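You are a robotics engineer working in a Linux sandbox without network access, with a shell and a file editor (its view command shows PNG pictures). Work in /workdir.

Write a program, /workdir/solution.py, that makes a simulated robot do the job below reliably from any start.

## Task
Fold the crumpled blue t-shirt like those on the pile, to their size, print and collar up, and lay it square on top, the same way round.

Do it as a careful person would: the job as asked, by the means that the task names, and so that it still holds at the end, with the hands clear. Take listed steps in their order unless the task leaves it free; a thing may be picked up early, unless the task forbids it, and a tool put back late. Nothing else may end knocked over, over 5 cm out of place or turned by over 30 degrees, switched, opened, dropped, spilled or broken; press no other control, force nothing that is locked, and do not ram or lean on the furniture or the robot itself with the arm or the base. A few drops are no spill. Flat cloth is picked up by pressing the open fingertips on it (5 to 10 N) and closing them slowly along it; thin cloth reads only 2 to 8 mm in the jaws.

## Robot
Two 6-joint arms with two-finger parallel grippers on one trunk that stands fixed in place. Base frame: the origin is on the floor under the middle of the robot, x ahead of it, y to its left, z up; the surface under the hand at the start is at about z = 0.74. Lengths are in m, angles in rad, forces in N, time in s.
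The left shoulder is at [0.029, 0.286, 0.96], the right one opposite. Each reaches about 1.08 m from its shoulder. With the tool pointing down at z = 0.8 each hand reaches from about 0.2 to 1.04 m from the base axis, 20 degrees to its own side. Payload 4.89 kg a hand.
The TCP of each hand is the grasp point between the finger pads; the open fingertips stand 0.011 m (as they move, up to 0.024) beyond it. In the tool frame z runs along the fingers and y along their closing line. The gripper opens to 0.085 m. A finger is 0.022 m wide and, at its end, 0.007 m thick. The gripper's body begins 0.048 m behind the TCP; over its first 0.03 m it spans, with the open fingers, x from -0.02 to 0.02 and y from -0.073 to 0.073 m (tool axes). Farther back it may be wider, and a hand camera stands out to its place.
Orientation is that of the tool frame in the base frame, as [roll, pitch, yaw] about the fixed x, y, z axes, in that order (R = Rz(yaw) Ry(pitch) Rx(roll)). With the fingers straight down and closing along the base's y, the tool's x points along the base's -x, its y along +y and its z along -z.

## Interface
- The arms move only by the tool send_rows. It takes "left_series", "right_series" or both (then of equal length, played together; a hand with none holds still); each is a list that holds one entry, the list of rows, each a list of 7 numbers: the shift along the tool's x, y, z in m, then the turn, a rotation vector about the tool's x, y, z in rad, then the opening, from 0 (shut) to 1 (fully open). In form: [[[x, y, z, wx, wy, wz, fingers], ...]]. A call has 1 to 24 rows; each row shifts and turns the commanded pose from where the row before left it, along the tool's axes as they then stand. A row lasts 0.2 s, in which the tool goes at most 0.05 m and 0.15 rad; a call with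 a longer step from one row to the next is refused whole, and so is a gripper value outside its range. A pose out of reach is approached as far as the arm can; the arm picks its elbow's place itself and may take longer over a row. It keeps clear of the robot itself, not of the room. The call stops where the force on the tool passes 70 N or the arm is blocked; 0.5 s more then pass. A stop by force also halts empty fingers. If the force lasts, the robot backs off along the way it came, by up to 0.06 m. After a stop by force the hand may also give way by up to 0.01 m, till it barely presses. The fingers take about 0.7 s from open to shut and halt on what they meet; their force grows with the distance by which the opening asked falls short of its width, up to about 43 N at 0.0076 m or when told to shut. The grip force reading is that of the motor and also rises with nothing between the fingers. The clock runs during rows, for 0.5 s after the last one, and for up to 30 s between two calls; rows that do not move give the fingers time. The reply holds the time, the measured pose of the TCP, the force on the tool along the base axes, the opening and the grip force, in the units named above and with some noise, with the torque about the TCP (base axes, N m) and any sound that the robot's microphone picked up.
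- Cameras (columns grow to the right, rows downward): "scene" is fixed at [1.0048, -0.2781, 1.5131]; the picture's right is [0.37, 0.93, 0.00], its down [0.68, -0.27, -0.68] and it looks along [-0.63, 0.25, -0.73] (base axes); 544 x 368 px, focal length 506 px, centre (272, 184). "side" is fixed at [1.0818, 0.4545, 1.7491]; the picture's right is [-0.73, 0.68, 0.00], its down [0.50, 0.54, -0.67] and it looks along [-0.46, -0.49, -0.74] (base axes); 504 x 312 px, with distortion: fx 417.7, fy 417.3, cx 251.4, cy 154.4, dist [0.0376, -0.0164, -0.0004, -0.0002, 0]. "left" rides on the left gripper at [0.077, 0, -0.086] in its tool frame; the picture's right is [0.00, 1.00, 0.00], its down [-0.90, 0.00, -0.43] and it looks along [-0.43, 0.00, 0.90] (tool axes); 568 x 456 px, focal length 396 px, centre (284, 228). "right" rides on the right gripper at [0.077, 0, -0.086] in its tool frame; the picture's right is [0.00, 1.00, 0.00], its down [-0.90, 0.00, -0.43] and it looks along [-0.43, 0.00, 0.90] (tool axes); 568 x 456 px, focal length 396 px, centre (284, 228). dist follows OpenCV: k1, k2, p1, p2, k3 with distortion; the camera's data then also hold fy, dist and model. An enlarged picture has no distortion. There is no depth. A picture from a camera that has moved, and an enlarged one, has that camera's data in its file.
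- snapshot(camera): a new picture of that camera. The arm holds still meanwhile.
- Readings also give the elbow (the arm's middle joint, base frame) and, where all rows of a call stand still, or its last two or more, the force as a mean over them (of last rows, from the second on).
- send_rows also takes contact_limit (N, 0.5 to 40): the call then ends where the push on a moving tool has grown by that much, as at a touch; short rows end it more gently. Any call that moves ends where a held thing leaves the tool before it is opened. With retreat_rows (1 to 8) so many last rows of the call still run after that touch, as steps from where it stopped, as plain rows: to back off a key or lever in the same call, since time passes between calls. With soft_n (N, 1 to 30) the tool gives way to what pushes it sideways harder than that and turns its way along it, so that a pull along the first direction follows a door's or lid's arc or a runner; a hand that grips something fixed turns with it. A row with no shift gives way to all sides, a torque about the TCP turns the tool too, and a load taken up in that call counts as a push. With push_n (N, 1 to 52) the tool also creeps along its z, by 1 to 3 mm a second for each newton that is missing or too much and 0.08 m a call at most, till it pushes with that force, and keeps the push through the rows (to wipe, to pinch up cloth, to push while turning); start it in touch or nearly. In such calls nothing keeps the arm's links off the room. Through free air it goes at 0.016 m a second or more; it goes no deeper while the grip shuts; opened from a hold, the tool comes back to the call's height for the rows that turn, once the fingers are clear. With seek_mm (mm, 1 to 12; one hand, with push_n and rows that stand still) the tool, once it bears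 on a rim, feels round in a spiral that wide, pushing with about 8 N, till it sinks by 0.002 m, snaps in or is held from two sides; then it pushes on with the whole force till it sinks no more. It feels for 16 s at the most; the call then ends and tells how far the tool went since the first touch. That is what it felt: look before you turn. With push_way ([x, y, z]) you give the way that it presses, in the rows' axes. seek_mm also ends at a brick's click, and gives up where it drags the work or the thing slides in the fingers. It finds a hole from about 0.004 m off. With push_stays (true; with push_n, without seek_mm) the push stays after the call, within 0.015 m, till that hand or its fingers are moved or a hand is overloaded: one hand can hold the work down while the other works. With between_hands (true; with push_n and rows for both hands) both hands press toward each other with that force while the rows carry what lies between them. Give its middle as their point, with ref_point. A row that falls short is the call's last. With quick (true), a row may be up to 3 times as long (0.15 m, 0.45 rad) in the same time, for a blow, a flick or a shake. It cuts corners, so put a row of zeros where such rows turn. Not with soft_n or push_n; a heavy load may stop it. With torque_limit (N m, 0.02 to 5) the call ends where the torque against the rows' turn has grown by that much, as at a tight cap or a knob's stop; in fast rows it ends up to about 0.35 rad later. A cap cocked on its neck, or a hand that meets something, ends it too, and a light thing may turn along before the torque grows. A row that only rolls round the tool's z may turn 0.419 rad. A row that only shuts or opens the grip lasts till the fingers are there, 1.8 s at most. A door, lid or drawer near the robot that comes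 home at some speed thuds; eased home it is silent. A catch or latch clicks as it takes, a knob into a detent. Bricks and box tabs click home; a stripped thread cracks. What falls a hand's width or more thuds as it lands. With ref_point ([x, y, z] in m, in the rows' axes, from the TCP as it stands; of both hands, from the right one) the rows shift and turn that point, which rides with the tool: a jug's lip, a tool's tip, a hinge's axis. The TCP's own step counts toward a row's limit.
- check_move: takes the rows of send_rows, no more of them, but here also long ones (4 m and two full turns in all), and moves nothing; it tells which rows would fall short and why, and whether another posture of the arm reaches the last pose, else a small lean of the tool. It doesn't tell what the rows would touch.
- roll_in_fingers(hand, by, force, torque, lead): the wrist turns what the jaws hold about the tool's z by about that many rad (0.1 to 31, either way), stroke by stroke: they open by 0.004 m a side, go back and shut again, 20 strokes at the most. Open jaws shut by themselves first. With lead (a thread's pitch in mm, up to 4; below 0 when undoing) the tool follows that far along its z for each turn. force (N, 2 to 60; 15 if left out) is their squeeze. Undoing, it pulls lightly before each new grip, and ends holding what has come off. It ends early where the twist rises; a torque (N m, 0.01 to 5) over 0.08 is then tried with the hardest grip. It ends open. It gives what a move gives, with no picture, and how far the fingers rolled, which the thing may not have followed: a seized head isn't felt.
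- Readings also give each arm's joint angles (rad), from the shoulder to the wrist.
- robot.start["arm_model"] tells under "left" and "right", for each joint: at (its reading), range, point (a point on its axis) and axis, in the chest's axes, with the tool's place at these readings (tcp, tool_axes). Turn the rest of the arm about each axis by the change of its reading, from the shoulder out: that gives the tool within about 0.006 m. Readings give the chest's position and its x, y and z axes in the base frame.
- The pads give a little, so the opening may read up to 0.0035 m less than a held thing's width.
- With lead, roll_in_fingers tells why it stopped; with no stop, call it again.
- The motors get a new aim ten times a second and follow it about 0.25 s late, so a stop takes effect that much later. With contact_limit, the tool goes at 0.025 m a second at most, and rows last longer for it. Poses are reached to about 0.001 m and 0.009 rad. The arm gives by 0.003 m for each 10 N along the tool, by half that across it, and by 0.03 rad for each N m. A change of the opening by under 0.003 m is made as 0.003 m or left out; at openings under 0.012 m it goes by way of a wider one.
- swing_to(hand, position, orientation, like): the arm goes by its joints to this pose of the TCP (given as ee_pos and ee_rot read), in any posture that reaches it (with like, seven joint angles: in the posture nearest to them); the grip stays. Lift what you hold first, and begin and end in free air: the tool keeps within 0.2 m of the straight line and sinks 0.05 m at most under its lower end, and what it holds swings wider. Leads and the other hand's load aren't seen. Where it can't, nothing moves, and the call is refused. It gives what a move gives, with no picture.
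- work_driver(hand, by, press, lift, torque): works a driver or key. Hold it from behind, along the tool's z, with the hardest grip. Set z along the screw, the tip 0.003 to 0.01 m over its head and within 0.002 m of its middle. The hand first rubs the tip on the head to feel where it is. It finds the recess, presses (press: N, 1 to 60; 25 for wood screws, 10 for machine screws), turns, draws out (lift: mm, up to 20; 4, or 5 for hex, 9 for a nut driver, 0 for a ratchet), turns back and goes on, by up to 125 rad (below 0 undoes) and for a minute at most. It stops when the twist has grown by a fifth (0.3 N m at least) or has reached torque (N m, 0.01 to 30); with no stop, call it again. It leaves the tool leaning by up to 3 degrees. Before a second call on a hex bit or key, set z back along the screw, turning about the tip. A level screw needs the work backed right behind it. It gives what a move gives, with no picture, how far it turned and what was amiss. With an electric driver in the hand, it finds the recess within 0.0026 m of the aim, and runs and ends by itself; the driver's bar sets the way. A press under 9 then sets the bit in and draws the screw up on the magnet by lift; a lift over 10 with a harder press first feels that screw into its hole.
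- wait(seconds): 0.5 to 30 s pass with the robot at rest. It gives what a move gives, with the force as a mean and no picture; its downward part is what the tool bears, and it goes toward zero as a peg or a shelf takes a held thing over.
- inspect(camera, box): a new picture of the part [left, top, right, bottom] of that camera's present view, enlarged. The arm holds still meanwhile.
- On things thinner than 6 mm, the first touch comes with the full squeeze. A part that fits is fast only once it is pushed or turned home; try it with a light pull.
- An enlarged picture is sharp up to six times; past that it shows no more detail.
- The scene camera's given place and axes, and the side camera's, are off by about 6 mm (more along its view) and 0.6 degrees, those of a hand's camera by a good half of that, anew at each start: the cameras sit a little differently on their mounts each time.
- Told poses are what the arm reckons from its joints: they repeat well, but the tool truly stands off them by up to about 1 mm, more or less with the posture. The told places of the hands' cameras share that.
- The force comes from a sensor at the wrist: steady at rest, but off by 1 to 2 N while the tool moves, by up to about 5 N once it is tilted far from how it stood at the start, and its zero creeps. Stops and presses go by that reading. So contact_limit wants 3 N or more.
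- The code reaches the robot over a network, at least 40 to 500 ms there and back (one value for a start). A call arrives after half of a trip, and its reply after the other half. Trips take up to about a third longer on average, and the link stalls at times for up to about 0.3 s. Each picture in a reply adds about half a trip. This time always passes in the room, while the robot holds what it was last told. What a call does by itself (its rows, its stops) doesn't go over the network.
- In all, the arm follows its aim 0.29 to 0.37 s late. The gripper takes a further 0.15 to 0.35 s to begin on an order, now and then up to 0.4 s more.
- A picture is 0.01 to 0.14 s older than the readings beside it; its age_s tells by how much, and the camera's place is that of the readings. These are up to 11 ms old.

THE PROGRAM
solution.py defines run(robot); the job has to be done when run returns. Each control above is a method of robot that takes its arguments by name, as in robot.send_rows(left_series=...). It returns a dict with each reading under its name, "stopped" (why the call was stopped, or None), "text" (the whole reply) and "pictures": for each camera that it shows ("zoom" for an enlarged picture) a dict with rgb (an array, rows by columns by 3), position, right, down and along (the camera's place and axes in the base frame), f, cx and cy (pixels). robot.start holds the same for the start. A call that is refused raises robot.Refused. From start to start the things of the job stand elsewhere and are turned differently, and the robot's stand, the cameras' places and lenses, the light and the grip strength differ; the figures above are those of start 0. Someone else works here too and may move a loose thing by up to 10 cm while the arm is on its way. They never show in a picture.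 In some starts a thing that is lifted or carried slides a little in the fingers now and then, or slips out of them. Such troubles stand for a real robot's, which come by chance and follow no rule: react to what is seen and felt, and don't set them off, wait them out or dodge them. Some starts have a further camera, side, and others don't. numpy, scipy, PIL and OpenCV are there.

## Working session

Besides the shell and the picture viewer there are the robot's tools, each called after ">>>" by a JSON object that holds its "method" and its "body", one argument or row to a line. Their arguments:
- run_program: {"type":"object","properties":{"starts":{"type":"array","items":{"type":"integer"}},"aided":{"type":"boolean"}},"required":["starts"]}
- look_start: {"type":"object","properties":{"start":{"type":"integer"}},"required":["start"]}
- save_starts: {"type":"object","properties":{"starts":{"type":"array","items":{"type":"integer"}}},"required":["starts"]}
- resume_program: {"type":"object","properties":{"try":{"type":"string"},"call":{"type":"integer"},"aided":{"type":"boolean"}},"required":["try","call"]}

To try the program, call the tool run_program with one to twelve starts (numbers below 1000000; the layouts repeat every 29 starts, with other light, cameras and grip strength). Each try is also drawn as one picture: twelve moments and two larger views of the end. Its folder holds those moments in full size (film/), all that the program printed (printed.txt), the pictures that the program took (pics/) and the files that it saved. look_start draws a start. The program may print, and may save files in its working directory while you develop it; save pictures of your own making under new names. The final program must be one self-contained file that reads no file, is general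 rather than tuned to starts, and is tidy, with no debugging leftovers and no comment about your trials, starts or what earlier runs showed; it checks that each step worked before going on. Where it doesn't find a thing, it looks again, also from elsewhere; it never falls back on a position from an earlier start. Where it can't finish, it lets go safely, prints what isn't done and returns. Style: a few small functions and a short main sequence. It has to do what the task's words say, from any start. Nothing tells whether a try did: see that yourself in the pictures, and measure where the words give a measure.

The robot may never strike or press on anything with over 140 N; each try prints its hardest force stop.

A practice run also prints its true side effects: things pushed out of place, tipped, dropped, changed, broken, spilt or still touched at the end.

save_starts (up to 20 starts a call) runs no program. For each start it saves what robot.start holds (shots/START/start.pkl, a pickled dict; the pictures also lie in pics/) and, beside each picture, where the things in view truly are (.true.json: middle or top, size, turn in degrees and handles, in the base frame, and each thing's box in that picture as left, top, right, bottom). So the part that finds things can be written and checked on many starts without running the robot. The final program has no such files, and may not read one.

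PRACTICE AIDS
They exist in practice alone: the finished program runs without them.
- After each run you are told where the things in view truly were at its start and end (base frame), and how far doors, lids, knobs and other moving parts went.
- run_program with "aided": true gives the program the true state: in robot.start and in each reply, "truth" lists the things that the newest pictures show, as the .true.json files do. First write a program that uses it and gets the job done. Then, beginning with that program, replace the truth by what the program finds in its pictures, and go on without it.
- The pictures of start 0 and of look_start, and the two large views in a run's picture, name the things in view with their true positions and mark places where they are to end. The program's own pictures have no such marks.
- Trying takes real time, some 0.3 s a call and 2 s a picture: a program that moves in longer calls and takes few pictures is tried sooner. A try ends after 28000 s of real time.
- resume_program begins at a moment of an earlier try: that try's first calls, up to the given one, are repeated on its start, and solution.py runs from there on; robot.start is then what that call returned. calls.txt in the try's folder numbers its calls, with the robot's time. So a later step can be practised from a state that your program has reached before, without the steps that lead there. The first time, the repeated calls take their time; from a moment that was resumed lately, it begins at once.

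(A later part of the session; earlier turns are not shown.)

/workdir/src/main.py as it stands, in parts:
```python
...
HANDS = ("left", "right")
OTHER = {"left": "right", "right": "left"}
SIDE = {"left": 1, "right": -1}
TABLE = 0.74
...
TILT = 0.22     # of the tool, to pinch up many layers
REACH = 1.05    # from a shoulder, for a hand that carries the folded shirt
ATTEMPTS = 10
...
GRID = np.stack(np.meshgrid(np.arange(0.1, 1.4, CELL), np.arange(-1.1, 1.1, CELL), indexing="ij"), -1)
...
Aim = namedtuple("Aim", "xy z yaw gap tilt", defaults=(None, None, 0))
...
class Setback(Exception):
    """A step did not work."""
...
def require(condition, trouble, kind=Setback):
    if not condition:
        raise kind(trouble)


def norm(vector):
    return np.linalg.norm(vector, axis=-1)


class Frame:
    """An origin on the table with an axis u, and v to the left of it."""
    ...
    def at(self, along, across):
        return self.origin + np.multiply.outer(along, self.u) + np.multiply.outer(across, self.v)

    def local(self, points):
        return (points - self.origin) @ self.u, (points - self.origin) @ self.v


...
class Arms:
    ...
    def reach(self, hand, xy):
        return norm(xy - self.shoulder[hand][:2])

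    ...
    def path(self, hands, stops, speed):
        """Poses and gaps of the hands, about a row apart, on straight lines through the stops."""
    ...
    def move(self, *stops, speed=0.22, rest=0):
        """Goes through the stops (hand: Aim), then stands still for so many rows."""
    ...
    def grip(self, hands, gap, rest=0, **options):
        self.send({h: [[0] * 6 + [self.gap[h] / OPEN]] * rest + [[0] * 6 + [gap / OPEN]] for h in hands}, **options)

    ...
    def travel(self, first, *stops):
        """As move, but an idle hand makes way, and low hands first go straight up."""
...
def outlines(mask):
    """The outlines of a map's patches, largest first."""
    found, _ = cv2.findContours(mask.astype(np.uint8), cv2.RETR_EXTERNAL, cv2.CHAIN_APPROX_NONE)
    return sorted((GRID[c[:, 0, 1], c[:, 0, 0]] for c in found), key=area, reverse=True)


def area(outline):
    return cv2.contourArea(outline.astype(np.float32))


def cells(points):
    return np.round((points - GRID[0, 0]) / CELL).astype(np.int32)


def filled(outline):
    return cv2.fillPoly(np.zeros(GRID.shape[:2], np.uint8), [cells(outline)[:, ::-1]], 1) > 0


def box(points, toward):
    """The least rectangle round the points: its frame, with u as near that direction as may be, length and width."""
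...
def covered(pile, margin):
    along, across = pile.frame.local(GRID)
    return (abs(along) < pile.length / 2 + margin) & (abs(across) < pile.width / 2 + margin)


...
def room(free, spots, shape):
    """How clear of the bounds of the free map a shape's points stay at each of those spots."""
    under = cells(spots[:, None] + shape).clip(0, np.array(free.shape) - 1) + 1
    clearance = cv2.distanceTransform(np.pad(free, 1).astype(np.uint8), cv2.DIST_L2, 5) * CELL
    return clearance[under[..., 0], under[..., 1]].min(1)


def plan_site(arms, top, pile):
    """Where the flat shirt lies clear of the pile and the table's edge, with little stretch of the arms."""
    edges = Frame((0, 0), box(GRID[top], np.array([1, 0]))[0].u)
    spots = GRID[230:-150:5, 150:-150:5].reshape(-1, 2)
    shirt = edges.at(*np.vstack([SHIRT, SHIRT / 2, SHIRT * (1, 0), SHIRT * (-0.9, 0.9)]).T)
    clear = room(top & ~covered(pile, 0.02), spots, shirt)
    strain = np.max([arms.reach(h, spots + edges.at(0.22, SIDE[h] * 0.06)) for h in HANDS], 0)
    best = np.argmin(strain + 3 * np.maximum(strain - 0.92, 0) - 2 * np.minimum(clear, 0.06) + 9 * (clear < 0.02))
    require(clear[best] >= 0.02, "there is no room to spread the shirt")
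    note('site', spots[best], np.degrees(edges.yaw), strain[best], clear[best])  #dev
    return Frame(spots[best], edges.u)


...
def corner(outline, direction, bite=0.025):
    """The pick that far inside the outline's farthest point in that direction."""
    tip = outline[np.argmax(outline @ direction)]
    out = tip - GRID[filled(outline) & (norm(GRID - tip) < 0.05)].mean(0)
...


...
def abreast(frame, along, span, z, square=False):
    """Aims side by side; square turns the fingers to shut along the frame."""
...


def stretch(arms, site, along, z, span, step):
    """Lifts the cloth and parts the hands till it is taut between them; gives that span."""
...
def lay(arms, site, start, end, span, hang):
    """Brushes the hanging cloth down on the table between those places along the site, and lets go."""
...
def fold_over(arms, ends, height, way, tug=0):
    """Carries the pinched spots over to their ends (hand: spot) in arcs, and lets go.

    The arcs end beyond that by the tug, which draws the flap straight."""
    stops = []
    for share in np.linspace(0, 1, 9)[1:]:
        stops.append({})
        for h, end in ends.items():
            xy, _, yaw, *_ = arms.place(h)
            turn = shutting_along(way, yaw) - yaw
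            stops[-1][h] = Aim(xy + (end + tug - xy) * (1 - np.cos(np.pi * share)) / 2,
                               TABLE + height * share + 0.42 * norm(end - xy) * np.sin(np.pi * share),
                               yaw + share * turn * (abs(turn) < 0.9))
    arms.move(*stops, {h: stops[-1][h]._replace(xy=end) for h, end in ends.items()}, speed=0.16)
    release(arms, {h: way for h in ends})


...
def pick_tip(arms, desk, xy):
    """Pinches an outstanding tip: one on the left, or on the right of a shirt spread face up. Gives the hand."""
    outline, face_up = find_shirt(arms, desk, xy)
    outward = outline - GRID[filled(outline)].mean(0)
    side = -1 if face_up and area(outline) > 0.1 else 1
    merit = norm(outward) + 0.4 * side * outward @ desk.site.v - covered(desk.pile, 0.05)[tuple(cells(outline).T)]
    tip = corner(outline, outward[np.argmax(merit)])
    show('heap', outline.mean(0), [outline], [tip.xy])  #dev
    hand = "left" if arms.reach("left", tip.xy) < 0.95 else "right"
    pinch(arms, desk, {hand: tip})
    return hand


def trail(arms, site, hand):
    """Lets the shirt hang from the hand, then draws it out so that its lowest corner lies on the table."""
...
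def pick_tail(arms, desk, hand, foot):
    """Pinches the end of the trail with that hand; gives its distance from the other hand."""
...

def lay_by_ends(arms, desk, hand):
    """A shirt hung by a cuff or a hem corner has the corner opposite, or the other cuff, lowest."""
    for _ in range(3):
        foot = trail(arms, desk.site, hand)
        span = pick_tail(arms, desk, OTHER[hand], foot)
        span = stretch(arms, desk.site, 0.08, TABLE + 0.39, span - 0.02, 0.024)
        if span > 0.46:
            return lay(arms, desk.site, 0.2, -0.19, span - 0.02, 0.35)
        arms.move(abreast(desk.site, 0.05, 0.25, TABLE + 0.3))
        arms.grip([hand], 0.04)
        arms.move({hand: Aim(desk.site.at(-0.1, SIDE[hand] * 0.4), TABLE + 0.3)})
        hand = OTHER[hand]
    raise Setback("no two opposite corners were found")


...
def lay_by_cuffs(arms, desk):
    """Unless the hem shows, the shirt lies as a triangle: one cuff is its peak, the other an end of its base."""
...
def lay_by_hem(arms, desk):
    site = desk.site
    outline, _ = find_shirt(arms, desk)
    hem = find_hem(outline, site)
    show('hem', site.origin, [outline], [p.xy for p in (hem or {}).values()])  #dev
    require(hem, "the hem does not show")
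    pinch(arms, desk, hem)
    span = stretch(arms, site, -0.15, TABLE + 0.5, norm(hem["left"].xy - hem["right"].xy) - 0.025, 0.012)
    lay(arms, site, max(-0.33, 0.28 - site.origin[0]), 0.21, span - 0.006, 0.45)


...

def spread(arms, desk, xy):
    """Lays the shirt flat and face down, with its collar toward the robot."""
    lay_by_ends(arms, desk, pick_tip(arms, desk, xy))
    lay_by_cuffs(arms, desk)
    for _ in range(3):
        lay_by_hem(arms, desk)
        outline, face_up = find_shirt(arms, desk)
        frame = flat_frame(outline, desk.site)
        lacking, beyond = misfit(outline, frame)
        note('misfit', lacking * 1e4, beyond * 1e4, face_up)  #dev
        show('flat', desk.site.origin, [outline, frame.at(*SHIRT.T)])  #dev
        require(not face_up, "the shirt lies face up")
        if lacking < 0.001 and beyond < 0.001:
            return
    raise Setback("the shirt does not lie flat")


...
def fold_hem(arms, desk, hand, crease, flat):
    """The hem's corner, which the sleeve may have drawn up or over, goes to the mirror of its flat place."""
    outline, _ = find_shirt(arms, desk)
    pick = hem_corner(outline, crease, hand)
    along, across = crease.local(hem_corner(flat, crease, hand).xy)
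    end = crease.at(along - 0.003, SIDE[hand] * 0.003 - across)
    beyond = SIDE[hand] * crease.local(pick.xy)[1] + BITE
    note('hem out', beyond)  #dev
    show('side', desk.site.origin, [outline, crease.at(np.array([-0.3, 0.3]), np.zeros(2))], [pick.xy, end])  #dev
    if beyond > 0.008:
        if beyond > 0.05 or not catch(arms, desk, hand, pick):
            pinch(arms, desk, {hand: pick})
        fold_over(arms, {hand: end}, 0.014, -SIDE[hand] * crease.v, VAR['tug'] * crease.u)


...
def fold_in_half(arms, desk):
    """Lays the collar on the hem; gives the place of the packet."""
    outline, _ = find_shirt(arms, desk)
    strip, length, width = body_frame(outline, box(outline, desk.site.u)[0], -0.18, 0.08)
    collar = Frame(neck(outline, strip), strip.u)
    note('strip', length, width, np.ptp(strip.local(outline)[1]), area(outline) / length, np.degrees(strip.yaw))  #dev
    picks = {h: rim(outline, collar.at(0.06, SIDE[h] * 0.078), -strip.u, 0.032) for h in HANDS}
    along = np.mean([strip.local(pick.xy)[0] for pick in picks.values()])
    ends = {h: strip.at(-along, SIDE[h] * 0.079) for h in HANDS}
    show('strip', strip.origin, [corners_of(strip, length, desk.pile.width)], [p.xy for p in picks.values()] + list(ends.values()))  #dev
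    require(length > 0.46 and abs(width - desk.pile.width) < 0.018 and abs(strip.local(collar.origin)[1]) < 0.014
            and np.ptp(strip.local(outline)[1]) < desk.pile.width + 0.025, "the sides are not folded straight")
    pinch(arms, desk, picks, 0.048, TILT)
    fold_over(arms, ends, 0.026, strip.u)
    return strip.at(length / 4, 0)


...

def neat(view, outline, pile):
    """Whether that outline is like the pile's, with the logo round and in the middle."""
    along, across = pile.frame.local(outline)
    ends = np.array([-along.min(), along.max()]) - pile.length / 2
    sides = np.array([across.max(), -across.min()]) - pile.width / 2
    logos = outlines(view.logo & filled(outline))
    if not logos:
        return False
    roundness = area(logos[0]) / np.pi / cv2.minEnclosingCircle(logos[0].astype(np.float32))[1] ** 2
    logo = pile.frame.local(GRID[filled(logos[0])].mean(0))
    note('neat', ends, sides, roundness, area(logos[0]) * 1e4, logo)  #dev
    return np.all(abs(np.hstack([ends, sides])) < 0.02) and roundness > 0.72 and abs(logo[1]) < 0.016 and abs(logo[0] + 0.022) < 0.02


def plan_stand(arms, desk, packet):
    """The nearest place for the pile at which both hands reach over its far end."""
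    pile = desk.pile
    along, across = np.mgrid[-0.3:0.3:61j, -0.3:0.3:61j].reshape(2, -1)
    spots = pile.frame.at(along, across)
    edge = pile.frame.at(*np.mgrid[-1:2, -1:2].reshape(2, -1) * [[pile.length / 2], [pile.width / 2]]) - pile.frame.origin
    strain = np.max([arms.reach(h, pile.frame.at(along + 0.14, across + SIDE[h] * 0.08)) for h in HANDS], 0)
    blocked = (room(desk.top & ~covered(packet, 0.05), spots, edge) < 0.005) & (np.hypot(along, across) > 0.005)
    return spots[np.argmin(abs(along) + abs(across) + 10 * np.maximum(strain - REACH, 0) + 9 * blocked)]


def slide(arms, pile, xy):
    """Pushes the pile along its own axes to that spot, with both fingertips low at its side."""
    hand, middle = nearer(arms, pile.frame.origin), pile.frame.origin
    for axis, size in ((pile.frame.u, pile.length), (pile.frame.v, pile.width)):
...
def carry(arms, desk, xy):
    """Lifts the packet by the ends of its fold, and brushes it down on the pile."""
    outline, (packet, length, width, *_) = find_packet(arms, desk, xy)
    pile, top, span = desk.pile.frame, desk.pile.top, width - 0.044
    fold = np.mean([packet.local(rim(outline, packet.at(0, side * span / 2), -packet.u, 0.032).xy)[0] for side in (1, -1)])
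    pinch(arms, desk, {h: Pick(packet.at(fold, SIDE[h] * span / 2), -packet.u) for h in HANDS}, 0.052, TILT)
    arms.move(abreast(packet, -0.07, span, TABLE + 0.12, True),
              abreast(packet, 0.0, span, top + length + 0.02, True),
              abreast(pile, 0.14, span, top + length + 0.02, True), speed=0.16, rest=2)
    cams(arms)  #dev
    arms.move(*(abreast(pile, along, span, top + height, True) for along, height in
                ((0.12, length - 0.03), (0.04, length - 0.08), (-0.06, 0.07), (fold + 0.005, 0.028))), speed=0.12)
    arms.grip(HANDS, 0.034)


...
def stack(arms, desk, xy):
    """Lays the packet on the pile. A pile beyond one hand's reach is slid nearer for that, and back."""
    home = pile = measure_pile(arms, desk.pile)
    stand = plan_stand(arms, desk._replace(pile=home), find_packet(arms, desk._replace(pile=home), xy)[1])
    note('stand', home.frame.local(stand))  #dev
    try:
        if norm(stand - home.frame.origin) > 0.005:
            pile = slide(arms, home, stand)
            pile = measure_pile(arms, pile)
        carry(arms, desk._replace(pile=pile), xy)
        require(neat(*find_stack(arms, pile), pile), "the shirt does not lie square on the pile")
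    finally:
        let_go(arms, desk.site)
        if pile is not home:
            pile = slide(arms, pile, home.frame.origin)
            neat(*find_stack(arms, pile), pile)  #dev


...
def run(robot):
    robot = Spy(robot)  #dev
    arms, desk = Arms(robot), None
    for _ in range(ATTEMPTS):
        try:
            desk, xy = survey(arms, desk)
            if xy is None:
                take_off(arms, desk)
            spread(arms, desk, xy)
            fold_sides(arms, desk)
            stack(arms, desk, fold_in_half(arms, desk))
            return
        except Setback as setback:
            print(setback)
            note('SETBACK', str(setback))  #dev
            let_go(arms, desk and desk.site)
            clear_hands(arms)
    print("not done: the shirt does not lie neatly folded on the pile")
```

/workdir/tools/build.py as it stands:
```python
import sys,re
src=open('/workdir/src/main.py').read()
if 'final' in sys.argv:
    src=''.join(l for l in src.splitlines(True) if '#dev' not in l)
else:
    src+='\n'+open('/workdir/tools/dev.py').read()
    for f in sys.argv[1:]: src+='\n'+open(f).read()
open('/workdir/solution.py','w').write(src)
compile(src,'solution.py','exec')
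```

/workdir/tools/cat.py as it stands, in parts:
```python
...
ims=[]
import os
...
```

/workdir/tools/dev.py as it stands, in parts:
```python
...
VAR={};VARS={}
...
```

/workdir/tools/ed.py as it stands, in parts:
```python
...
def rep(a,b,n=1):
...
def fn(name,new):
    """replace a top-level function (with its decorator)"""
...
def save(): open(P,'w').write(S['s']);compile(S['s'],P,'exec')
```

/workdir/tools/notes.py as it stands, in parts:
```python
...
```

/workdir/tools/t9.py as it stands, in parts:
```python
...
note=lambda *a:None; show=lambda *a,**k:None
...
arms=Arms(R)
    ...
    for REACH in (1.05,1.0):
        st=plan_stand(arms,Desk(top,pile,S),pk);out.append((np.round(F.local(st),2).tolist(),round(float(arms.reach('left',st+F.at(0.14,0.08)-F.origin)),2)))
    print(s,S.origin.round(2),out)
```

View /workdir/view/a.png

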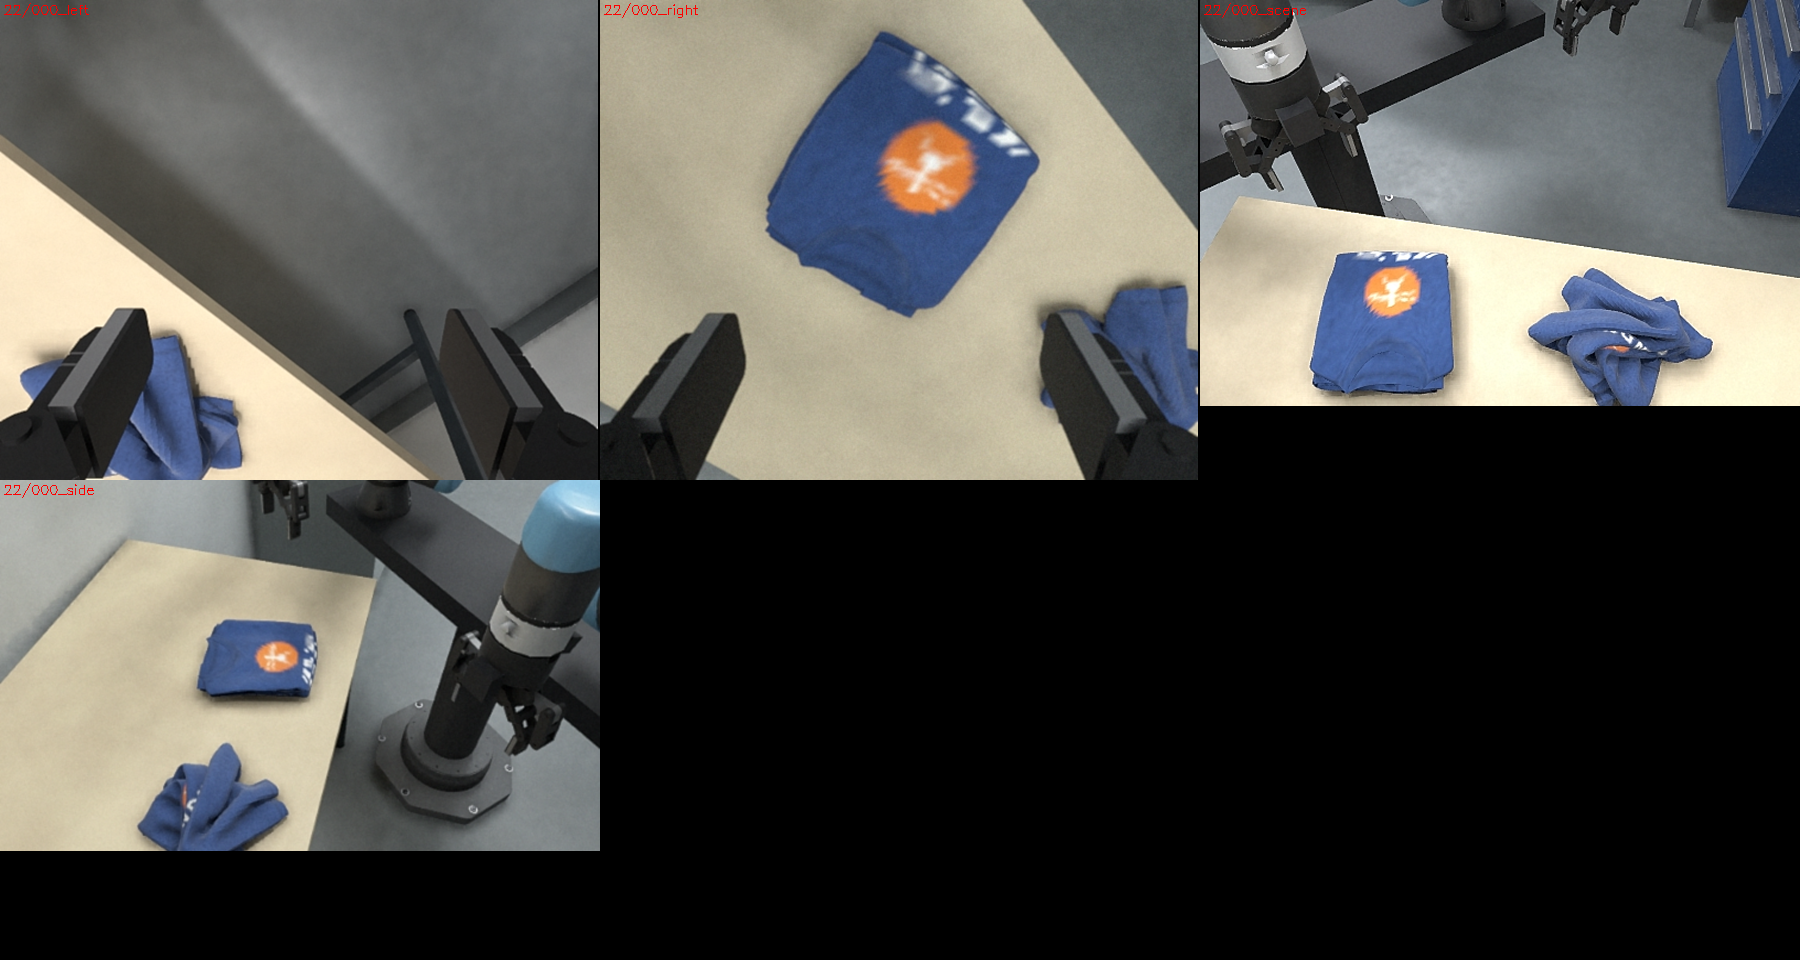

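```bash
cd /workdir && python - <<'E'
import sys; sys.path.insert(0,'tools')
from ed import *
rep('''    best = np.argmin(strain + 3 * np.maximum(strain - 0.92, 0) - 2 * np.minimum(clear, 0.06) + 9 * (clear < 0.02))
''','''    cramp = np.maximum(0.37 - np.min([arms.reach(h, spots + edges.at(-0.245, SIDE[h] * 0.075)) for h in HANDS], 0), 0)
    best = np.argmin(strain + 3 * np.maximum(strain - 0.92, 0) + 9 * cramp - 2 * np.minimum(clear, 0.06) + 9 * (clear < 0.02))
''')
fn('plan_stand','''def plan_stand(arms, desk, packet):
    """The nearest place for the pile at which both hands reach its far end, and pass each other's arm at its near end."""
    pile = desk.pile
    along, across = np.mgrid[-0.3:0.3:61j, -0.3:0.3:61j].reshape(2, -1)
    spots = pile.frame.at(along, across)
    edge = pile.frame.at(*np.mgrid[-1:2, -1:2].reshape(2, -1) * [[pile.length / 2], [pile.width / 2]]) - pile.frame.origin
    cost = abs(along) + abs(across)
    cost += 9 * ((room(desk.top & ~covered(packet, 0.05), spots, edge) < 0.005) & (cost > 0.005))
    for hand in HANDS:
        far, near = (pile.frame.at(along + end, across + SIDE[hand] * 0.08) for end in (0.14, -0.1))
        cost += 10 * np.maximum(arms.reach(hand, far) - REACH, 0)
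        cost += 10 * np.maximum(0.32 - (near - arms.shoulder[OTHER[hand]][:2]) @ (1, 0.6 * SIDE[hand]), 0)
    return spots[np.argmin(cost)]
''')
rep('''    merit = norm(outward) + 0.4 * side * outward @ desk.site.v - covered(desk.pile, 0.05)[tuple(cells(outline).T)]
''','''    merit = norm(outward) + 0.4 * side * outward @ desk.site.v - covered(desk.pile, 0.05)[tuple(cells(outline).T)]
''')
fn('lay_by_ends','''def lay_by_ends(arms, desk, hand, swaps):
    """A shirt hung by a cuff or a hem corner has the corner opposite, or the other cuff, lowest.

    A swap gives up the first grip, which may be neither, for the lowest corner."""
    for turn in range(3):
        foot = trail(arms, desk.site, hand)
        span = pick_tail(arms, desk, OTHER[hand], foot)
        if turn >= swaps:
            span = stretch(arms, desk.site, 0.08, TABLE + 0.39, span - 0.02, 0.024)
            if span > 0.46:
                return lay(arms, desk.site, 0.2, -0.19, span - 0.02, 0.35)
        arms.travel(abreast(desk.site, 0.0, 0.3, TABLE + 0.3))
        arms.grip([hand], 0.04)
        arms.move({hand: Aim(desk.site.at(-0.1, SIDE[hand] * 0.4), TABLE + 0.3)})
        hand = OTHER[hand]
    raise Setback("no two opposite corners were found")
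''')
rep('''def spread(arms, desk, xy):
    """Lays the shirt flat and face down, with its collar toward the robot."""
    lay_by_ends(arms, desk, pick_tip(arms, desk, xy))
    lay_by_cuffs(arms, desk)
''','''def spread(arms, desk, xy, swaps):
    """Lays the shirt flat and face down, with its collar toward the robot."""
    away = -np.sign(desk.site.local(desk.pile.frame.origin)[1])
    aside = desk._replace(site=Frame(desk.site.at(0, 0.03 * away), desk.site.u))
    lay_by_ends(arms, aside, pick_tip(arms, desk, xy), swaps)
    lay_by_cuffs(arms, aside)
''')
rep('''    for _ in range(ATTEMPTS):''','''    for attempt in range(ATTEMPTS):''')
rep('''spread(arms, desk, xy)
''','''spread(arms, desk, xy, swaps=min(attempt, 1))
''')
rep("lay(arms, site, max(-0.33, 0.28 - site.origin[0]), 0.21,","lay(arms, site, max(-0.33, 0.28 - site.origin[0]), 0.218,")
rep("collar.at(0.06, SIDE[h] * 0.078)","collar.at(0.06, SIDE[h] * 0.074)")
rep("strip.at(-along, SIDE[h] * 0.079)","strip.at(-along, SIDE[h] * 0.075)")
rep('''    require(length > 0.46 and abs(width - desk.pile.width) < 0.018 and abs(strip.local(collar.origin)[1]) < 0.014
            and np.ptp(strip.local(outline)[1]) < desk.pile.width + 0.025, "the sides are not folded straight")
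''','''    require(length > 0.46 and abs(strip.local(collar.origin)[1]) < 0.014 and width > desk.pile.width - 0.022
            and np.ptp(strip.local(outline)[1]) < desk.pile.width + 0.02, "the sides are not folded straight")
''')
rep("(fold + 0.005, 0.028)","(fold + 0.001, 0.028)")
fn('neat','''def neat(view, outline, pile):
    """Whether that outline is square and like the pile's, with the logo round, in the middle and toward the fold."""
    logos = outlines(view.logo & filled(outline))
    if not logos:
        return False
    along, across = pile.frame.local(outline)
    edges = np.array([-along.min(), along.max(), -across.min(), across.max()]) - np.repeat([pile.length, pile.width], 2) / 2
    roundness = area(logos[0]) / np.pi / cv2.minEnclosingCircle(logos[0].astype(np.float32))[1] ** 2
    logo = pile.frame.local(GRID[filled(logos[0])].mean(0))
    fill = area(outline) / np.prod(box(outline, pile.frame.u)[1:])
    note('neat', edges, fill, roundness, area(logos[0]) * 1e4, logo)  #dev
    return np.all(abs(edges) < [0.018, 0.024, 0.018, 0.018]) and fill > 0.86 and roundness > 0.8 and abs(logo[1]) < 0.016 < -logo[0]
''')
rep('''(end + tug - xy) * (1 - np.cos(np.pi * share)) / 2,''','''(end + tug * VAR['late'] - xy) * (1 - np.cos(np.pi * share)) / 2 + (1 - VAR['late']) * tug * np.sin(np.pi * share ** 2),''')
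rep("VAR['tug'] * crease.u)","(VAR['tug'] + 0.012 * (beyond < 0.05)) * crease.u)")
save()
E
cat > src/v.py <<'E'
VAR.update(snap=0); VARS=[dict(tug=0.012,late=1),dict(tug=0.022,late=0)]
ATTEMPTS=2
E
python tools/build.py src/v.py; python tools/t9.py
```

```text
0 [0.67 0.09] [([0.0, 0.0], 0.96), ([0.0, 0.0], 0.96)]
1 [0.76 0.15] [([-0.05, 0.0], 1.05), ([-0.11, -0.0], 1.0)]
2 [0.61 0.13] [([0.0, 0.0], 0.89), ([0.0, 0.0], 0.89)]
3 [0.67 0.2 ] [([0.0, 0.0], 0.85), ([0.0, 0.0], 0.85)]
4 [0.68 0.01] [([-0.08, -0.0], 1.05), ([-0.13, 0.02], 0.99)]
5 [0.72 0.11] [([-0.06, -0.0], 1.05), ([-0.11, -0.0], 1.0)]
6 [0.77 0.  ] [([-0.19, -0.0], 1.04), ([-0.22, 0.05], 1.0)]
7 [0.67 0.05] [([0.0, 0.0], 0.96), ([0.0, 0.0], 0.96)]
8 [0.76 0.09] [([-0.07, -0.0], 1.05), ([-0.11, 0.06], 0.99)]
9 [0.72 0.  ] [([-0.0, 0.03], 1.04), ([0.0, 0.08], 1.0)]
10 [0.63 0.15] [([0.0, 0.0], 0.89), ([0.0, 0.0], 0.89)]
11 [0.67 0.08] [([0.0, 0.0], 1.04), ([-0.05, -0.0], 1.0)]
12 [0.6  0.12] [([0.0, 0.0], 0.86), ([0.0, 0.0], 0.86)]
13 [0.6  0.06] [([0.0, 0.0], 1.03), ([-0.04, -0.0], 1.0)]
14 [0.67 0.27] [([0.0, 0.0], 0.83), ([0.0, 0.0], 0.83)]
15 [0.65 0.2 ] [([0.0, 0.0], 0.93), ([0.0, 0.0], 0.93)]
16 [0.59 0.1 ] [([0.0, 0.0], 0.92), ([0.0, 0.0], 0.92)]
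17 [0.56 0.  ] [([0.08, 0.0], 0.91), ([0.08, 0.0], 0.91)]
18 [0.67 0.13] [([0.0, 0.0], 0.94), ([0.0, 0.0], 0.94)]
19 [0.61 0.  ] [([-0.1, 0.12], 1.05), ([-0.15, 0.14], 1.0)]
20 [0.67 0.13] [([0.0, 0.0], 0.96), ([0.0, 0.0], 0.96)]
21 [0.59 0.1 ] [([0.0, 0.0], 0.86), ([0.0, 0.0], 0.86)]
22 [0.87 0.2 ] [([0.0, 0.0], 0.89), ([0.0, 0.0], 0.89)]
23 [0.72 0.  ] [([-0.02, 0.03], 1.05), ([0.0, 0.11], 1.0)]
24 [0.56 0.06] [([0.0, 0.0], 0.95), ([0.0, 0.0], 0.95)]
25 [0.56 0.06] [([0.01, -0.0], 0.87), ([0.01, -0.0], 0.87)]
26 [0.76 0.02] [([-0.09, 0.06], 1.05), ([-0.12, 0.12], 0.99)]
27 [0.65 0.  ] [([0.0, 0.12], 1.05), ([0.0, 0.17], 1.0)]
28 [0.64 0.18] [([0.0, 0.0], 0.86), ([0.0, 0.0], 0.86)]
```

```bash
cd /workdir && python - <<'E'
import sys; sys.path.insert(0,'tools')
from ed import *
rep("0.32 - (near - arms.shoulder[OTHER[hand]][:2]) @ (1, 0.6 * SIDE[hand])","0.342 - (near - arms.shoulder[OTHER[hand]][:2]) @ (1, 0.8 * SIDE[hand])")
rep("if norm(stand - home.frame.origin) > 0.005:","if norm(stand - home.frame.origin) > 0.015:")
rep("REACH = 1.05 ","REACH = 1.04 ")
save()
E
python tools/build.py src/v.py
```

```text
(no output)
```

>>> {"method": "run_program", "body": {
  "starts": [53,54,55,57,58,59,60,61,62,63,64,75]
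}}

```text
start 53: the program ran to its end; ended at 257 s after 114 calls; force stops 0; side effects: none; picture: runs/035_start53/film.png
truly, at the start (base frame, m): blue t-shirt middle [0.534, -0.08, 0.766], its own corners (two of the hem, then the upper outer ends) [[0.483, -0.111, 0.746], [0.502, -0.061, 0.742], [0.548, -0.112, 0.741], [0.511, 0.064, 0.747]], the middle of its top edge [0.568, -0.036, 0.742], 20% lying open; folded blue t-shirt middle [0.6, -0.321, 0.771], turned -92.0 degrees; folded blue t-shirt middle [0.598, -0.331, 0.75], turned -94.0 degrees
truly, at the end (base frame, m): blue t-shirt middle [0.59, -0.319, 0.793], its own corners (two of the hem, then the upper outer ends) [[0.714, -0.302, 0.799], [0.726, -0.404, 0.783], [0.567, -0.383, 0.79], [0.541, -0.244, 0.79]], the middle of its top edge [0.693, -0.324, 0.791], 30% lying open

start 54: the program ran to its end; ended at 331 s after 162 calls; force stops 0; side effects: none; picture: runs/035_start54/film.png
truly, at the start (base frame, m): blue t-shirt middle [0.381, -0.059, 0.766], its own corners (two of the hem, then the upper outer ends) [[0.323, -0.075, 0.746], [0.355, -0.032, 0.742], [0.387, -0.093, 0.741], [0.396, 0.087, 0.747]], the middle of its top edge [0.425, -0.025, 0.742], 20% lying open; folded blue t-shirt middle [0.43, -0.389, 0.771], turned -80.0 degrees; folded blue t-shirt middle [0.433, -0.39, 0.75], turned -83.0 degrees
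truly, at the end (base frame, m): blue t-shirt middle [0.493, 0.1, 0.748], its own corners (two of the hem, then the upper outer ends) [[0.487, -0.142, 0.742], [0.544, -0.022, 0.758], [0.423, 0.333, 0.754], [0.687, 0.025, 0.746]], the middle of its top edge [0.556, 0.268, 0.742], 65% lying open; folded blue t-shirt middle [0.43, -0.389, 0.771], turned -80.0 degrees; folded blue t-shirt middle [0.433, -0.39, 0.75], turned -83.0 degrees
the fingers missed the cloth
the fingers missed the cloth
the sides are not folded straight
the hem does not show
not done: the shirt does not lie neatly folded on the pile

start 55: the program ran to its end; ended at 299 s after 128 calls; force stops 0; side effects: none; picture: runs/035_start55/film.png
truly, at the start (base frame, m): blue t-shirt middle [0.778, -0.068, 0.766], its own corners (two of the hem, then the upper outer ends) [[0.719, -0.074, 0.746], [0.758, -0.037, 0.742], [0.777, -0.103, 0.741], [0.82, 0.072, 0.747]], the middle of its top edge [0.828, -0.043, 0.742], 20% lying open; folded blue t-shirt middle [0.728, -0.422, 0.771], turned -107.0 degrees; folded blue t-shirt middle [0.724, -0.43, 0.75], turned -110.0 degrees
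truly, at the end (base frame, m): blue t-shirt middle [0.708, -0.405, 0.795], its own corners (two of the hem, then the upper outer ends) [[0.821, -0.414, 0.799], [0.805, -0.51, 0.785], [0.701, -0.428, 0.792], [0.73, -0.32, 0.797]], the middle of its top edge [0.811, -0.45, 0.797], 28% lying open

start 57: the program ran to its end; ended at 407 s after 164 calls; force stops 0; side effects: none; picture: runs/035_start57/film.png
truly, at the start (base frame, m): blue t-shirt middle [0.52, 0.145, 0.766], its own corners (two of the hem, then the upper outer ends) [[0.461, 0.14, 0.746], [0.5, 0.176, 0.742], [0.519, 0.11, 0.741], [0.563, 0.284, 0.747]], the middle of its top edge [0.57, 0.169, 0.742], 20% lying open; folded blue t-shirt middle [0.617, -0.209, 0.771], turned -79.0 degrees; folded blue t-shirt middle [0.619, -0.211, 0.75], turned -82.0 degrees
truly, at the end (base frame, m): blue t-shirt middle [0.539, 0.205, 0.745], its own corners (two of the hem, then the upper outer ends) [[0.45, 0.504, 0.744], [0.661, 0.254, 0.757], [0.449, -0.089, 0.754], [0.73, 0.34, 0.741]], the middle of its top edge [0.646, 0.069, 0.742], 60% lying open
stopped in row 13 (left hand): the held thing left the tool; the commanded pose is now the measured one
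the hem does not show
not done: the shirt does not lie neatly folded on the pile

start 58: the program ran to its end; ended at 552 s after 221 calls; force stops 0; side effects: none; picture: runs/035_start58/film.png
truly, at the start (base frame, m): blue t-shirt middle [0.599, -0.056, 0.766], its own corners (two of the hem, then the upper outer ends) [[0.547, -0.086, 0.746], [0.567, -0.036, 0.742], [0.613, -0.088, 0.741], [0.579, 0.088, 0.747]], the middle of its top edge [0.634, -0.013, 0.742], 20% lying open; folded blue t-shirt middle [0.606, -0.32, 0.771], turned -93.0 degrees; folded blue t-shirt middle [0.603, -0.331, 0.75], turned -96.0 degrees
truly, at the end (base frame, m): blue t-shirt middle [0.603, -0.328, 0.795], its own corners (two of the hem, then the upper outer ends) [[0.722, -0.296, 0.795], [0.718, -0.392, 0.793], [0.561, -0.401, 0.79], [0.588, -0.255, 0.795]], the middle of its top edge [0.717, -0.341, 0.795], 27% lying open
the shirt is not folded neatly

start 59: the program ran to its end; ended at 293 s after 139 calls; force stops 0; side effects: none; picture: runs/035_start59/film.png
truly, at the start (base frame, m): blue t-shirt middle [0.74, 0.055, 0.766], its own corners (two of the hem, then the upper outer ends) [[0.683, 0.041, 0.746], [0.716, 0.083, 0.742], [0.745, 0.021, 0.741], [0.76, 0.2, 0.747]], the middle of its top edge [0.786, 0.088, 0.742], 21% lying open; folded blue t-shirt middle [0.811, -0.243, 0.771], turned -104.0 degrees; folded blue t-shirt middle [0.807, -0.254, 0.75], turned -106.0 degrees
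truly, at the end (base frame, m): blue t-shirt middle [0.668, 0.175, 0.745], its own corners (two of the hem, then the upper outer ends) [[0.571, 0.467, 0.747], [0.786, 0.221, 0.755], [0.565, -0.113, 0.748], [0.866, 0.31, 0.744]], the middle of its top edge [0.78, 0.038, 0.742], 62% lying open
stopped in row 4 (right hand): the arm was blocked (forearm on something outside); the commanded pose is now the measured one
the hem does not show
not done: the shirt does not lie neatly folded on the pile

start 60: the program ran to its end; ended at 233 s after 112 calls; force stops 0; side effects: none; picture: runs/035_start60/film.png
truly, at the start (base frame, m): blue t-shirt middle [0.439, 0.058, 0.766], its own corners (two of the hem, then the upper outer ends) [[0.38, 0.057, 0.746], [0.422, 0.091, 0.742], [0.436, 0.023, 0.741], [0.492, 0.194, 0.747]], the middle of its top edge [0.491, 0.079, 0.742], 20% lying open; folded blue t-shirt middle [0.537, -0.309, 0.771], turned -87.0 degrees; folded blue t-shirt middle [0.536, -0.315, 0.75], turned -90.0 degrees
truly, at the end (base frame, m): blue t-shirt middle [0.526, -0.31, 0.794], its own corners (two of the hem, then the upper outer ends) [[0.644, -0.279, 0.802], [0.663, -0.355, 0.79], [0.493, -0.394, 0.791], [0.537, -0.237, 0.79]], the middle of its top edge [0.638, -0.306, 0.796], 28% lying open

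start 61: the program ran to its end; ended at 224 s after 105 calls; force stops 0; side effects: none; picture: runs/035_start61/film.png
truly, at the start (base frame, m): blue t-shirt middle [0.562, 0.18, 0.766], its own corners (two of the hem, then the upper outer ends) [[0.504, 0.168, 0.746], [0.538, 0.209, 0.742], [0.566, 0.146, 0.741], [0.588, 0.324, 0.747]], the middle of its top edge [0.609, 0.211, 0.742], 20% lying open; folded blue t-shirt middle [0.678, -0.175, 0.771], turned -64.0 degrees; folded blue t-shirt middle [0.68, -0.183, 0.75], turned -67.0 degrees
truly, at the end (base frame, m): blue t-shirt middle [0.583, 0.261, 0.747], its own corners (two of the hem, then the upper outer ends) [[0.719, 0.048, 0.742], [0.475, -0.019, 0.752], [0.642, 0.316, 0.754], [0.758, 0.414, 0.748]], the middle of its top edge [0.514, 0.455, 0.744], 70% lying open
the shirt lies too near the pile
the hem does not show
not done: the shirt does not lie neatly folded on the pile

start 62: the program ran to its end; ended at 290 s after 126 calls; force stops 0; side effects: none; picture: runs/035_start62/film.png
truly, at the start (base frame, m): blue t-shirt middle [0.645, -0.037, 0.766], its own corners (two of the hem, then the upper outer ends) [[0.585, -0.035, 0.746], [0.629, -0.004, 0.742], [0.64, -0.072, 0.741], [0.704, 0.096, 0.747]], the middle of its top edge [0.697, -0.019, 0.742], 20% lying open; folded blue t-shirt middle [0.675, -0.423, 0.771], turned -106.0 degrees; folded blue t-shirt middle [0.671, -0.432, 0.75], turned -109.0 degrees
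truly, at the end (base frame, m): blue t-shirt middle [0.66, -0.407, 0.794], its own corners (two of the hem, then the upper outer ends) [[0.79, -0.409, 0.794], [0.779, -0.496, 0.792], [0.655, -0.469, 0.79], [0.637, -0.355, 0.794]], the middle of its top edge [0.766, -0.426, 0.792], 29% lying open

start 63: the program ran to its end; ended at 327 s after 153 calls; force stops 0; side effects: none; picture: runs/035_start63/film.png
truly, at the start (base frame, m): blue t-shirt middle [0.635, 0.08, 0.766], its own corners (two of the hem, then the upper outer ends) [[0.575, 0.071, 0.746], [0.613, 0.11, 0.742], [0.636, 0.045, 0.741], [0.67, 0.222, 0.747]], the middle of its top edge [0.683, 0.107, 0.742], 21% lying open; folded blue t-shirt middle [0.733, -0.302, 0.771], turned -120.0 degrees; folded blue t-shirt middle [0.728, -0.303, 0.75], turned -122.0 degrees
truly, at the end (base frame, m): blue t-shirt middle [0.63, 0.14, 0.747], its own corners (two of the hem, then the upper outer ends) [[0.743, 0.092, 0.749], [0.529, -0.14, 0.744], [0.831, 0.013, 0.745], [0.515, 0.419, 0.749]], the middle of its top edge [0.737, 0.281, 0.742], 61% lying open
the sides are not folded straight
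the hem does not show
not done: the shirt does not lie neatly folded on the pile

start 64: the program ran to its end; ended at 322 s after 135 calls; force stops 0; side effects: none; picture: runs/035_start64/film.png
truly, at the start (base frame, m): blue t-shirt middle [0.716, -0.032, 0.766], its own corners (two of the hem, then the upper outer ends) [[0.656, -0.035, 0.746], [0.697, 0.0, 0.742], [0.713, -0.067, 0.741], [0.765, 0.105, 0.747]], the middle of its top edge [0.767, -0.01, 0.742], 20% lying open; folded blue t-shirt middle [0.839, -0.382, 0.771], turned -114.0 degrees; folded blue t-shirt middle [0.834, -0.383, 0.75], turned -117.0 degrees
truly, at the end (base frame, m): blue t-shirt middle [0.823, -0.363, 0.793], its own corners (two of the hem, then the upper outer ends) [[0.927, -0.38, 0.795], [0.907, -0.476, 0.789], [0.872, -0.352, 0.798], [0.86, -0.391, 0.786]], the middle of its top edge [0.929, -0.409, 0.794], 29% lying open
the shirt does not lie square on the pile
the shirt was not found
not done: the shirt does not lie neatly folded on the pile

start 75: the program ran to its end; ended at 365 s after 165 calls; force stops 0; side effects: none; picture: runs/035_start75/film.png
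truly, at the start (base frame, m): blue t-shirt middle [0.419, -0.06, 0.766], its own corners (two of the hem, then the upper outer ends) [[0.361, -0.075, 0.746], [0.393, -0.032, 0.742], [0.424, -0.094, 0.741], [0.437, 0.085, 0.747]], the middle of its top edge [0.464, -0.027, 0.742], 20% lying open; folded blue t-shirt middle [0.443, -0.481, 0.771], turned -63.0 degrees
truly, at the end (base frame, m): blue t-shirt middle [0.461, -0.039, 0.751], its own corners (two of the hem, then the upper outer ends) [[0.397, 0.276, 0.747], [0.55, -0.01, 0.751], [0.578, -0.111, 0.746], [0.552, -0.062, 0.747]], the middle of its top edge [0.42, -0.221, 0.742], 37% lying open; folded blue t-shirt middle [0.443, -0.481, 0.771], turned -63.0 degrees; folded blue t-shirt middle [0.446, -0.488, 0.75], turned -65.0 degrees
the fingers missed the cloth
the fingers missed the cloth
the fingers missed the cloth
the hem does not show
not done: the shirt does not lie neatly folded on the pile
```

```bash
cd /workdir; cat > tools/brief.sh <<'E'
python tools/notes.py $1 | grep -v 'gaps\|stretch\|hem?\|cuffs\|neck\|body\|aim\|flat at\|>> pile' | sed 's/t=None >> //; s/t=[0-9.]* >> //' | cut -c1-200 | awk '/^==/{printf "\n%s",$0;next}{gsub(/^ +/,"");printf " | %s",$0}END{print ""}'
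E
sh tools/brief.sh 035; python tools/cat.py view/a.png 6 300 $(for d in runs/035_*; do ls $d/*strip* 2>/dev/null | tail -1; ls $d/*packet* 2>/dev/null | tail -1;  ls $d/*final* 2>/dev/null | tail -1; done)
```

```text
== runs/035_start53 | >> layout 33711 {'snap': 0,'tug': 0.022,'late': 0} | #7 site [0.61,0.12] 0.0 0.907 0.05999999865889549 | #56 misfit 0.0 0.0 False | #71 hem out 0.062 | #85 hem out 0.069 | #92 strip 0.486 0.209 0.221 0.203 -3.721 | #104 packet 0.249 0.216 0.221 0.923 | #104 neat [0.004,0.004,0.006,0.006] 0.914 0.829 48.54 [-0.047,0.0] | #104 stand [0.0,0.0] | #106 packet 0.249 0.216 0.221 0.92 | #106 neat [0.004,0.004,0.007,0.006] 0.914 0.834 48.78 [-0.047,0.0] | #114 neat [0.002,0.021,0.012,0.008] 0.872 0.857 50.36 [-0.039,-0.0]
== runs/035_start54 | >> layout 33810 {'snap': 0,'tug': 0.012,'late': 1} | #7 site [0.58,0.05] 0.0 0.846 0.05400000140070915 | #56 misfit 0.0 0.0 False | #71 hem out 0.05 | #85 hem out 0.067 | #92 strip 0.48 0.196 0.207 0.189 -3.248 | #95 MISS | #97 strip 0.482 0.196 0.209 0.188 -2.953 | #100 MISS | #102 strip 0.483 0.195 0.207 0.187 -3.889 | #102 SETBACK the sides are not folded straight | #113 site [0.58,0.05] 0.0 0.846 0.054999999701976776 | #158 SETBACK the hem does not show
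== runs/035_start55 | >> layout 32065 {'snap': 0,'tug': 0.022,'late': 0} | #7 site [0.76,0.03] 0.0 0.999 0.019999999552965164 | #56 misfit 0.0 0.0 False | #71 hem out 0.061 | #85 hem out 0.071 | #92 strip 0.477 0.202 0.211 0.198 -0.734 | #104 packet 0.235 0.203 0.21 0.929 | #104 neat [-0.001,-0.001,0.002,0.001] 0.91 0.852 49.36 [-0.028,-0.001] | #104 stand [-0.09,0.07] | #114 packet 0.235 0.203 0.21 0.93 | #114 neat [0.002,0.002,0.001,0.001] 0.907 0.853 49.4 [-0.028,-0.001] | #122 neat [0.003,0.023,0.004,0.013] 0.88 0.891 56.82 [-0.021,-0.001] | #128 neat [0.024,-0.001,0.006,0.02] 0.891 0.897 56.48 [-0.043,0.012]
== runs/035_start57 | >> layout 36459 {'snap': 0,'tug': 0.022,'late': 0} | #7 site [0.64,0.18] 0.546 0.967 0.02199999988079071 | #59 misfit 0.0 0.0 False | #74 hem out 0.041 | #76 catch 4.3 | #88 hem out 0.075 | #95 strip 0.488 0.216 0.226 0.205 0.119 | #98 t=246.7 real=28/1142 send_rows [24]  STOP:stopped in row 13 (left hand): the held thing left the tool; the commanded pose is now the measured one L [0.6273, 0.2491, 0.9383] F[-0.5, -1.1, 0.3] g | #98 SETBACK stopped in row 13 (left hand): the held thing left the tool; the commanded pose is now the measured one | #113 site [0.64,0.18] 0.409 0.966 0.024000000208616257 | #160 SETBACK the hem does not show
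== runs/035_start58 | >> layout 31651 {'snap': 0,'tug': 0.022,'late': 0} | #7 site [0.67,0.09] 0.0 0.944 0.024000000208616257 | #56 misfit 0.0 0.0 False | #71 hem out 0.062 | #85 hem out 0.038 | #87 catch 6.1 | #92 strip 0.464 0.212 0.22 0.197 -1.708 | #103 packet 0.239 0.209 0.223 0.88 | #103 neat [0.001,0.001,0.012,0.007] 0.847 0.857 51.12 [-0.049,-0.001] | #103 SETBACK the shirt is not folded neatly | #114 site [0.67,0.08] -0.276 0.939 0.019999999552965164 | #163 misfit 0.0 0.0 False | #178 hem out 0.058 | #192 hem out 0.072 | #199 strip 0.476 0.199 0.216 0.191 -4.606 | #211 packet 0.231 0.199 0.214 0.92 | #211 neat [-0.004,-0.004,0.003,0.007] 0.861 0.83 49.32 [-0.031,0.006] | #211 stand [0.0,0.0] | #213 packet 0.227 0.199 0.214 0.931 | #213 neat [-0.005,-0.005,0.003,0.007] 0.873 0.826 49.08 [-0.029,0.006] | #221 neat [0.003,0.023,0.012,0.007] 0.881 0.835 51.34 [-0.021,0.004]
== runs/035_start59 | >> layout 34794 {'snap': 0,'tug': 0.012,'late': 1} | #7 site [0.77,0.15] 0.0 1.061 0.02199999988079071 | #56 misfit 0.0 0.0 False | #71 hem out 0.064 | #76 t=160.9 real=13/802 send_rows [4]  STOP:stopped in row 4 (right hand): the arm was blocked (forearm on something outside); the commanded pose is now the measured one R [0.9673, 0.1193, 0.792] F | #76 SETBACK stopped in row 4 (right hand): the arm was blocked (forearm on something outside); the commanded pose is now the measured one | #88 site [0.76,0.15] -0.0 1.052 0.019999999552965164 | #135 SETBACK the hem does not show
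== runs/035_start60 | >> layout 33918 {'snap': 0,'tug': 0.012,'late': 1} | #7 site [0.61,0.13] -0.0 0.913 0.06199999898672104 | #54 misfit 0.0 0.0 False | #69 hem out 0.061 | #83 hem out 0.066 | #90 strip 0.486 0.195 0.207 0.19 -2.357 | #102 packet 0.248 0.201 0.211 0.93 | #102 neat [0.005,0.005,-0.0,0.003] 0.919 0.855 51.46 [-0.045,0.004] | #102 stand [0.0,0.0] | #104 packet 0.247 0.201 0.211 0.934 | #104 neat [0.004,0.004,-0.001,0.003] 0.926 0.855 51.5 [-0.045,0.004] | #112 neat [0.002,0.017,0.004,0.01] 0.878 0.873 53.2 [-0.035,0.002]
== runs/035_start61 | >> layout 37956 {'snap': 0,'tug': 0.012,'late': 1} | #7 site [0.67,0.19] 0.0 0.996 0.02199999988079071 | #28 SETBACK the shirt lies too near the pile | #39 site [0.66,0.19] -0.0 0.987 0.02199999988079071 | #101 SETBACK the hem does not show
== runs/035_start62 | >> layout 31896 {'snap': 0,'tug': 0.012,'late': 1} | #7 site [0.67,0.0] -0.0 0.905 0.026000000536441803 | #58 misfit 0.0 0.0 False | #73 hem out 0.068 | #87 hem out 0.067 | #94 strip 0.481 0.209 0.22 0.204 0.715 | #106 packet 0.244 0.212 0.218 0.929 | #106 neat [0.003,0.003,0.005,0.006] 0.91 0.891 53.86 [-0.046,0.002] | #106 stand [-0.09,-0.0] | #114 packet 0.243 0.212 0.217 0.926 | #114 neat [0.006,0.006,0.005,0.005] 0.906 0.882 53.62 [-0.046,0.002] | #122 neat [0.002,0.02,0.01,0.014] 0.88 0.928 55.2 [-0.038,0.005] | #126 neat [0.011,0.014,0.003,0.025] 0.876 0.922 54.84 [-0.044,0.01]
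== runs/035_start63 | >> layout 34861 {'snap': 0,'tug': 0.022,'late': 0} | #7 site [0.71,0.12] 0.0 0.994 0.024000000208616257 | #56 misfit 0.0 0.0 False | #71 hem out 0.067 | #85 hem out 0.075 | #92 strip 0.479 0.226 0.232 0.215 -0.764 | #92 SETBACK the sides are not folded straight | #103 site [0.71,0.11] -0.0 0.989 0.019999999552965164 | #149 SETBACK the hem does not show
== runs/035_start64 | >> layout 33061 {'snap': 0,'tug': 0.022,'late': 0} | #7 site [0.76,0.0] -0.0 0.988 0.026000000536441803 | #44 misfit 0.0 0.0 False | #59 hem out 0.063 | #73 hem out 0.068 | #80 strip 0.48 0.202 0.21 0.196 0.319 | #92 packet 0.235 0.208 0.214 0.946 | #92 neat [-0.002,-0.002,0.003,0.002] 0.925 0.895 54.54 [-0.033,0.001] | #92 stand [-0.19,-0.0] | #100 packet 0.235 0.208 0.214 0.946 | #100 neat [0.002,0.002,0.004,0.003] 0.924 0.896 54.62 [-0.033,0.001] | #108 neat [0.005,0.008,0.013,0.02] 0.873 0.89 55.36 [-0.032,0.0] | #112 neat [0.017,-0.002,0.003,0.028] 0.867 0.903 55.02 [-0.042,0.005] | #112 SETBACK the shirt does not lie square on the pile | #130 SETBACK the shirt was not found
== runs/035_start75 | >> layout 29722 {'snap': 0,'tug': 0.012,'late': 1} | #7 site [0.58,0.0] -0.0 0.823 0.0560000017285347 | #54 misfit 0.0 0.0 False | #69 hem out 0.068 | #83 hem out 0.069 | #90 strip 0.488 0.206 0.214 0.2 0.159 | #93 MISS | #95 strip 0.492 0.205 0.212 0.198 0.367 | #98 MISS | #100 strip 0.482 0.206 0.212 0.201 -0.034 | #103 SETBACK the fingers missed the cloth | #114 site [0.58,0.0] -0.0 0.823 0.0560000017285347 | #161 SETBACK the hem does not show
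```

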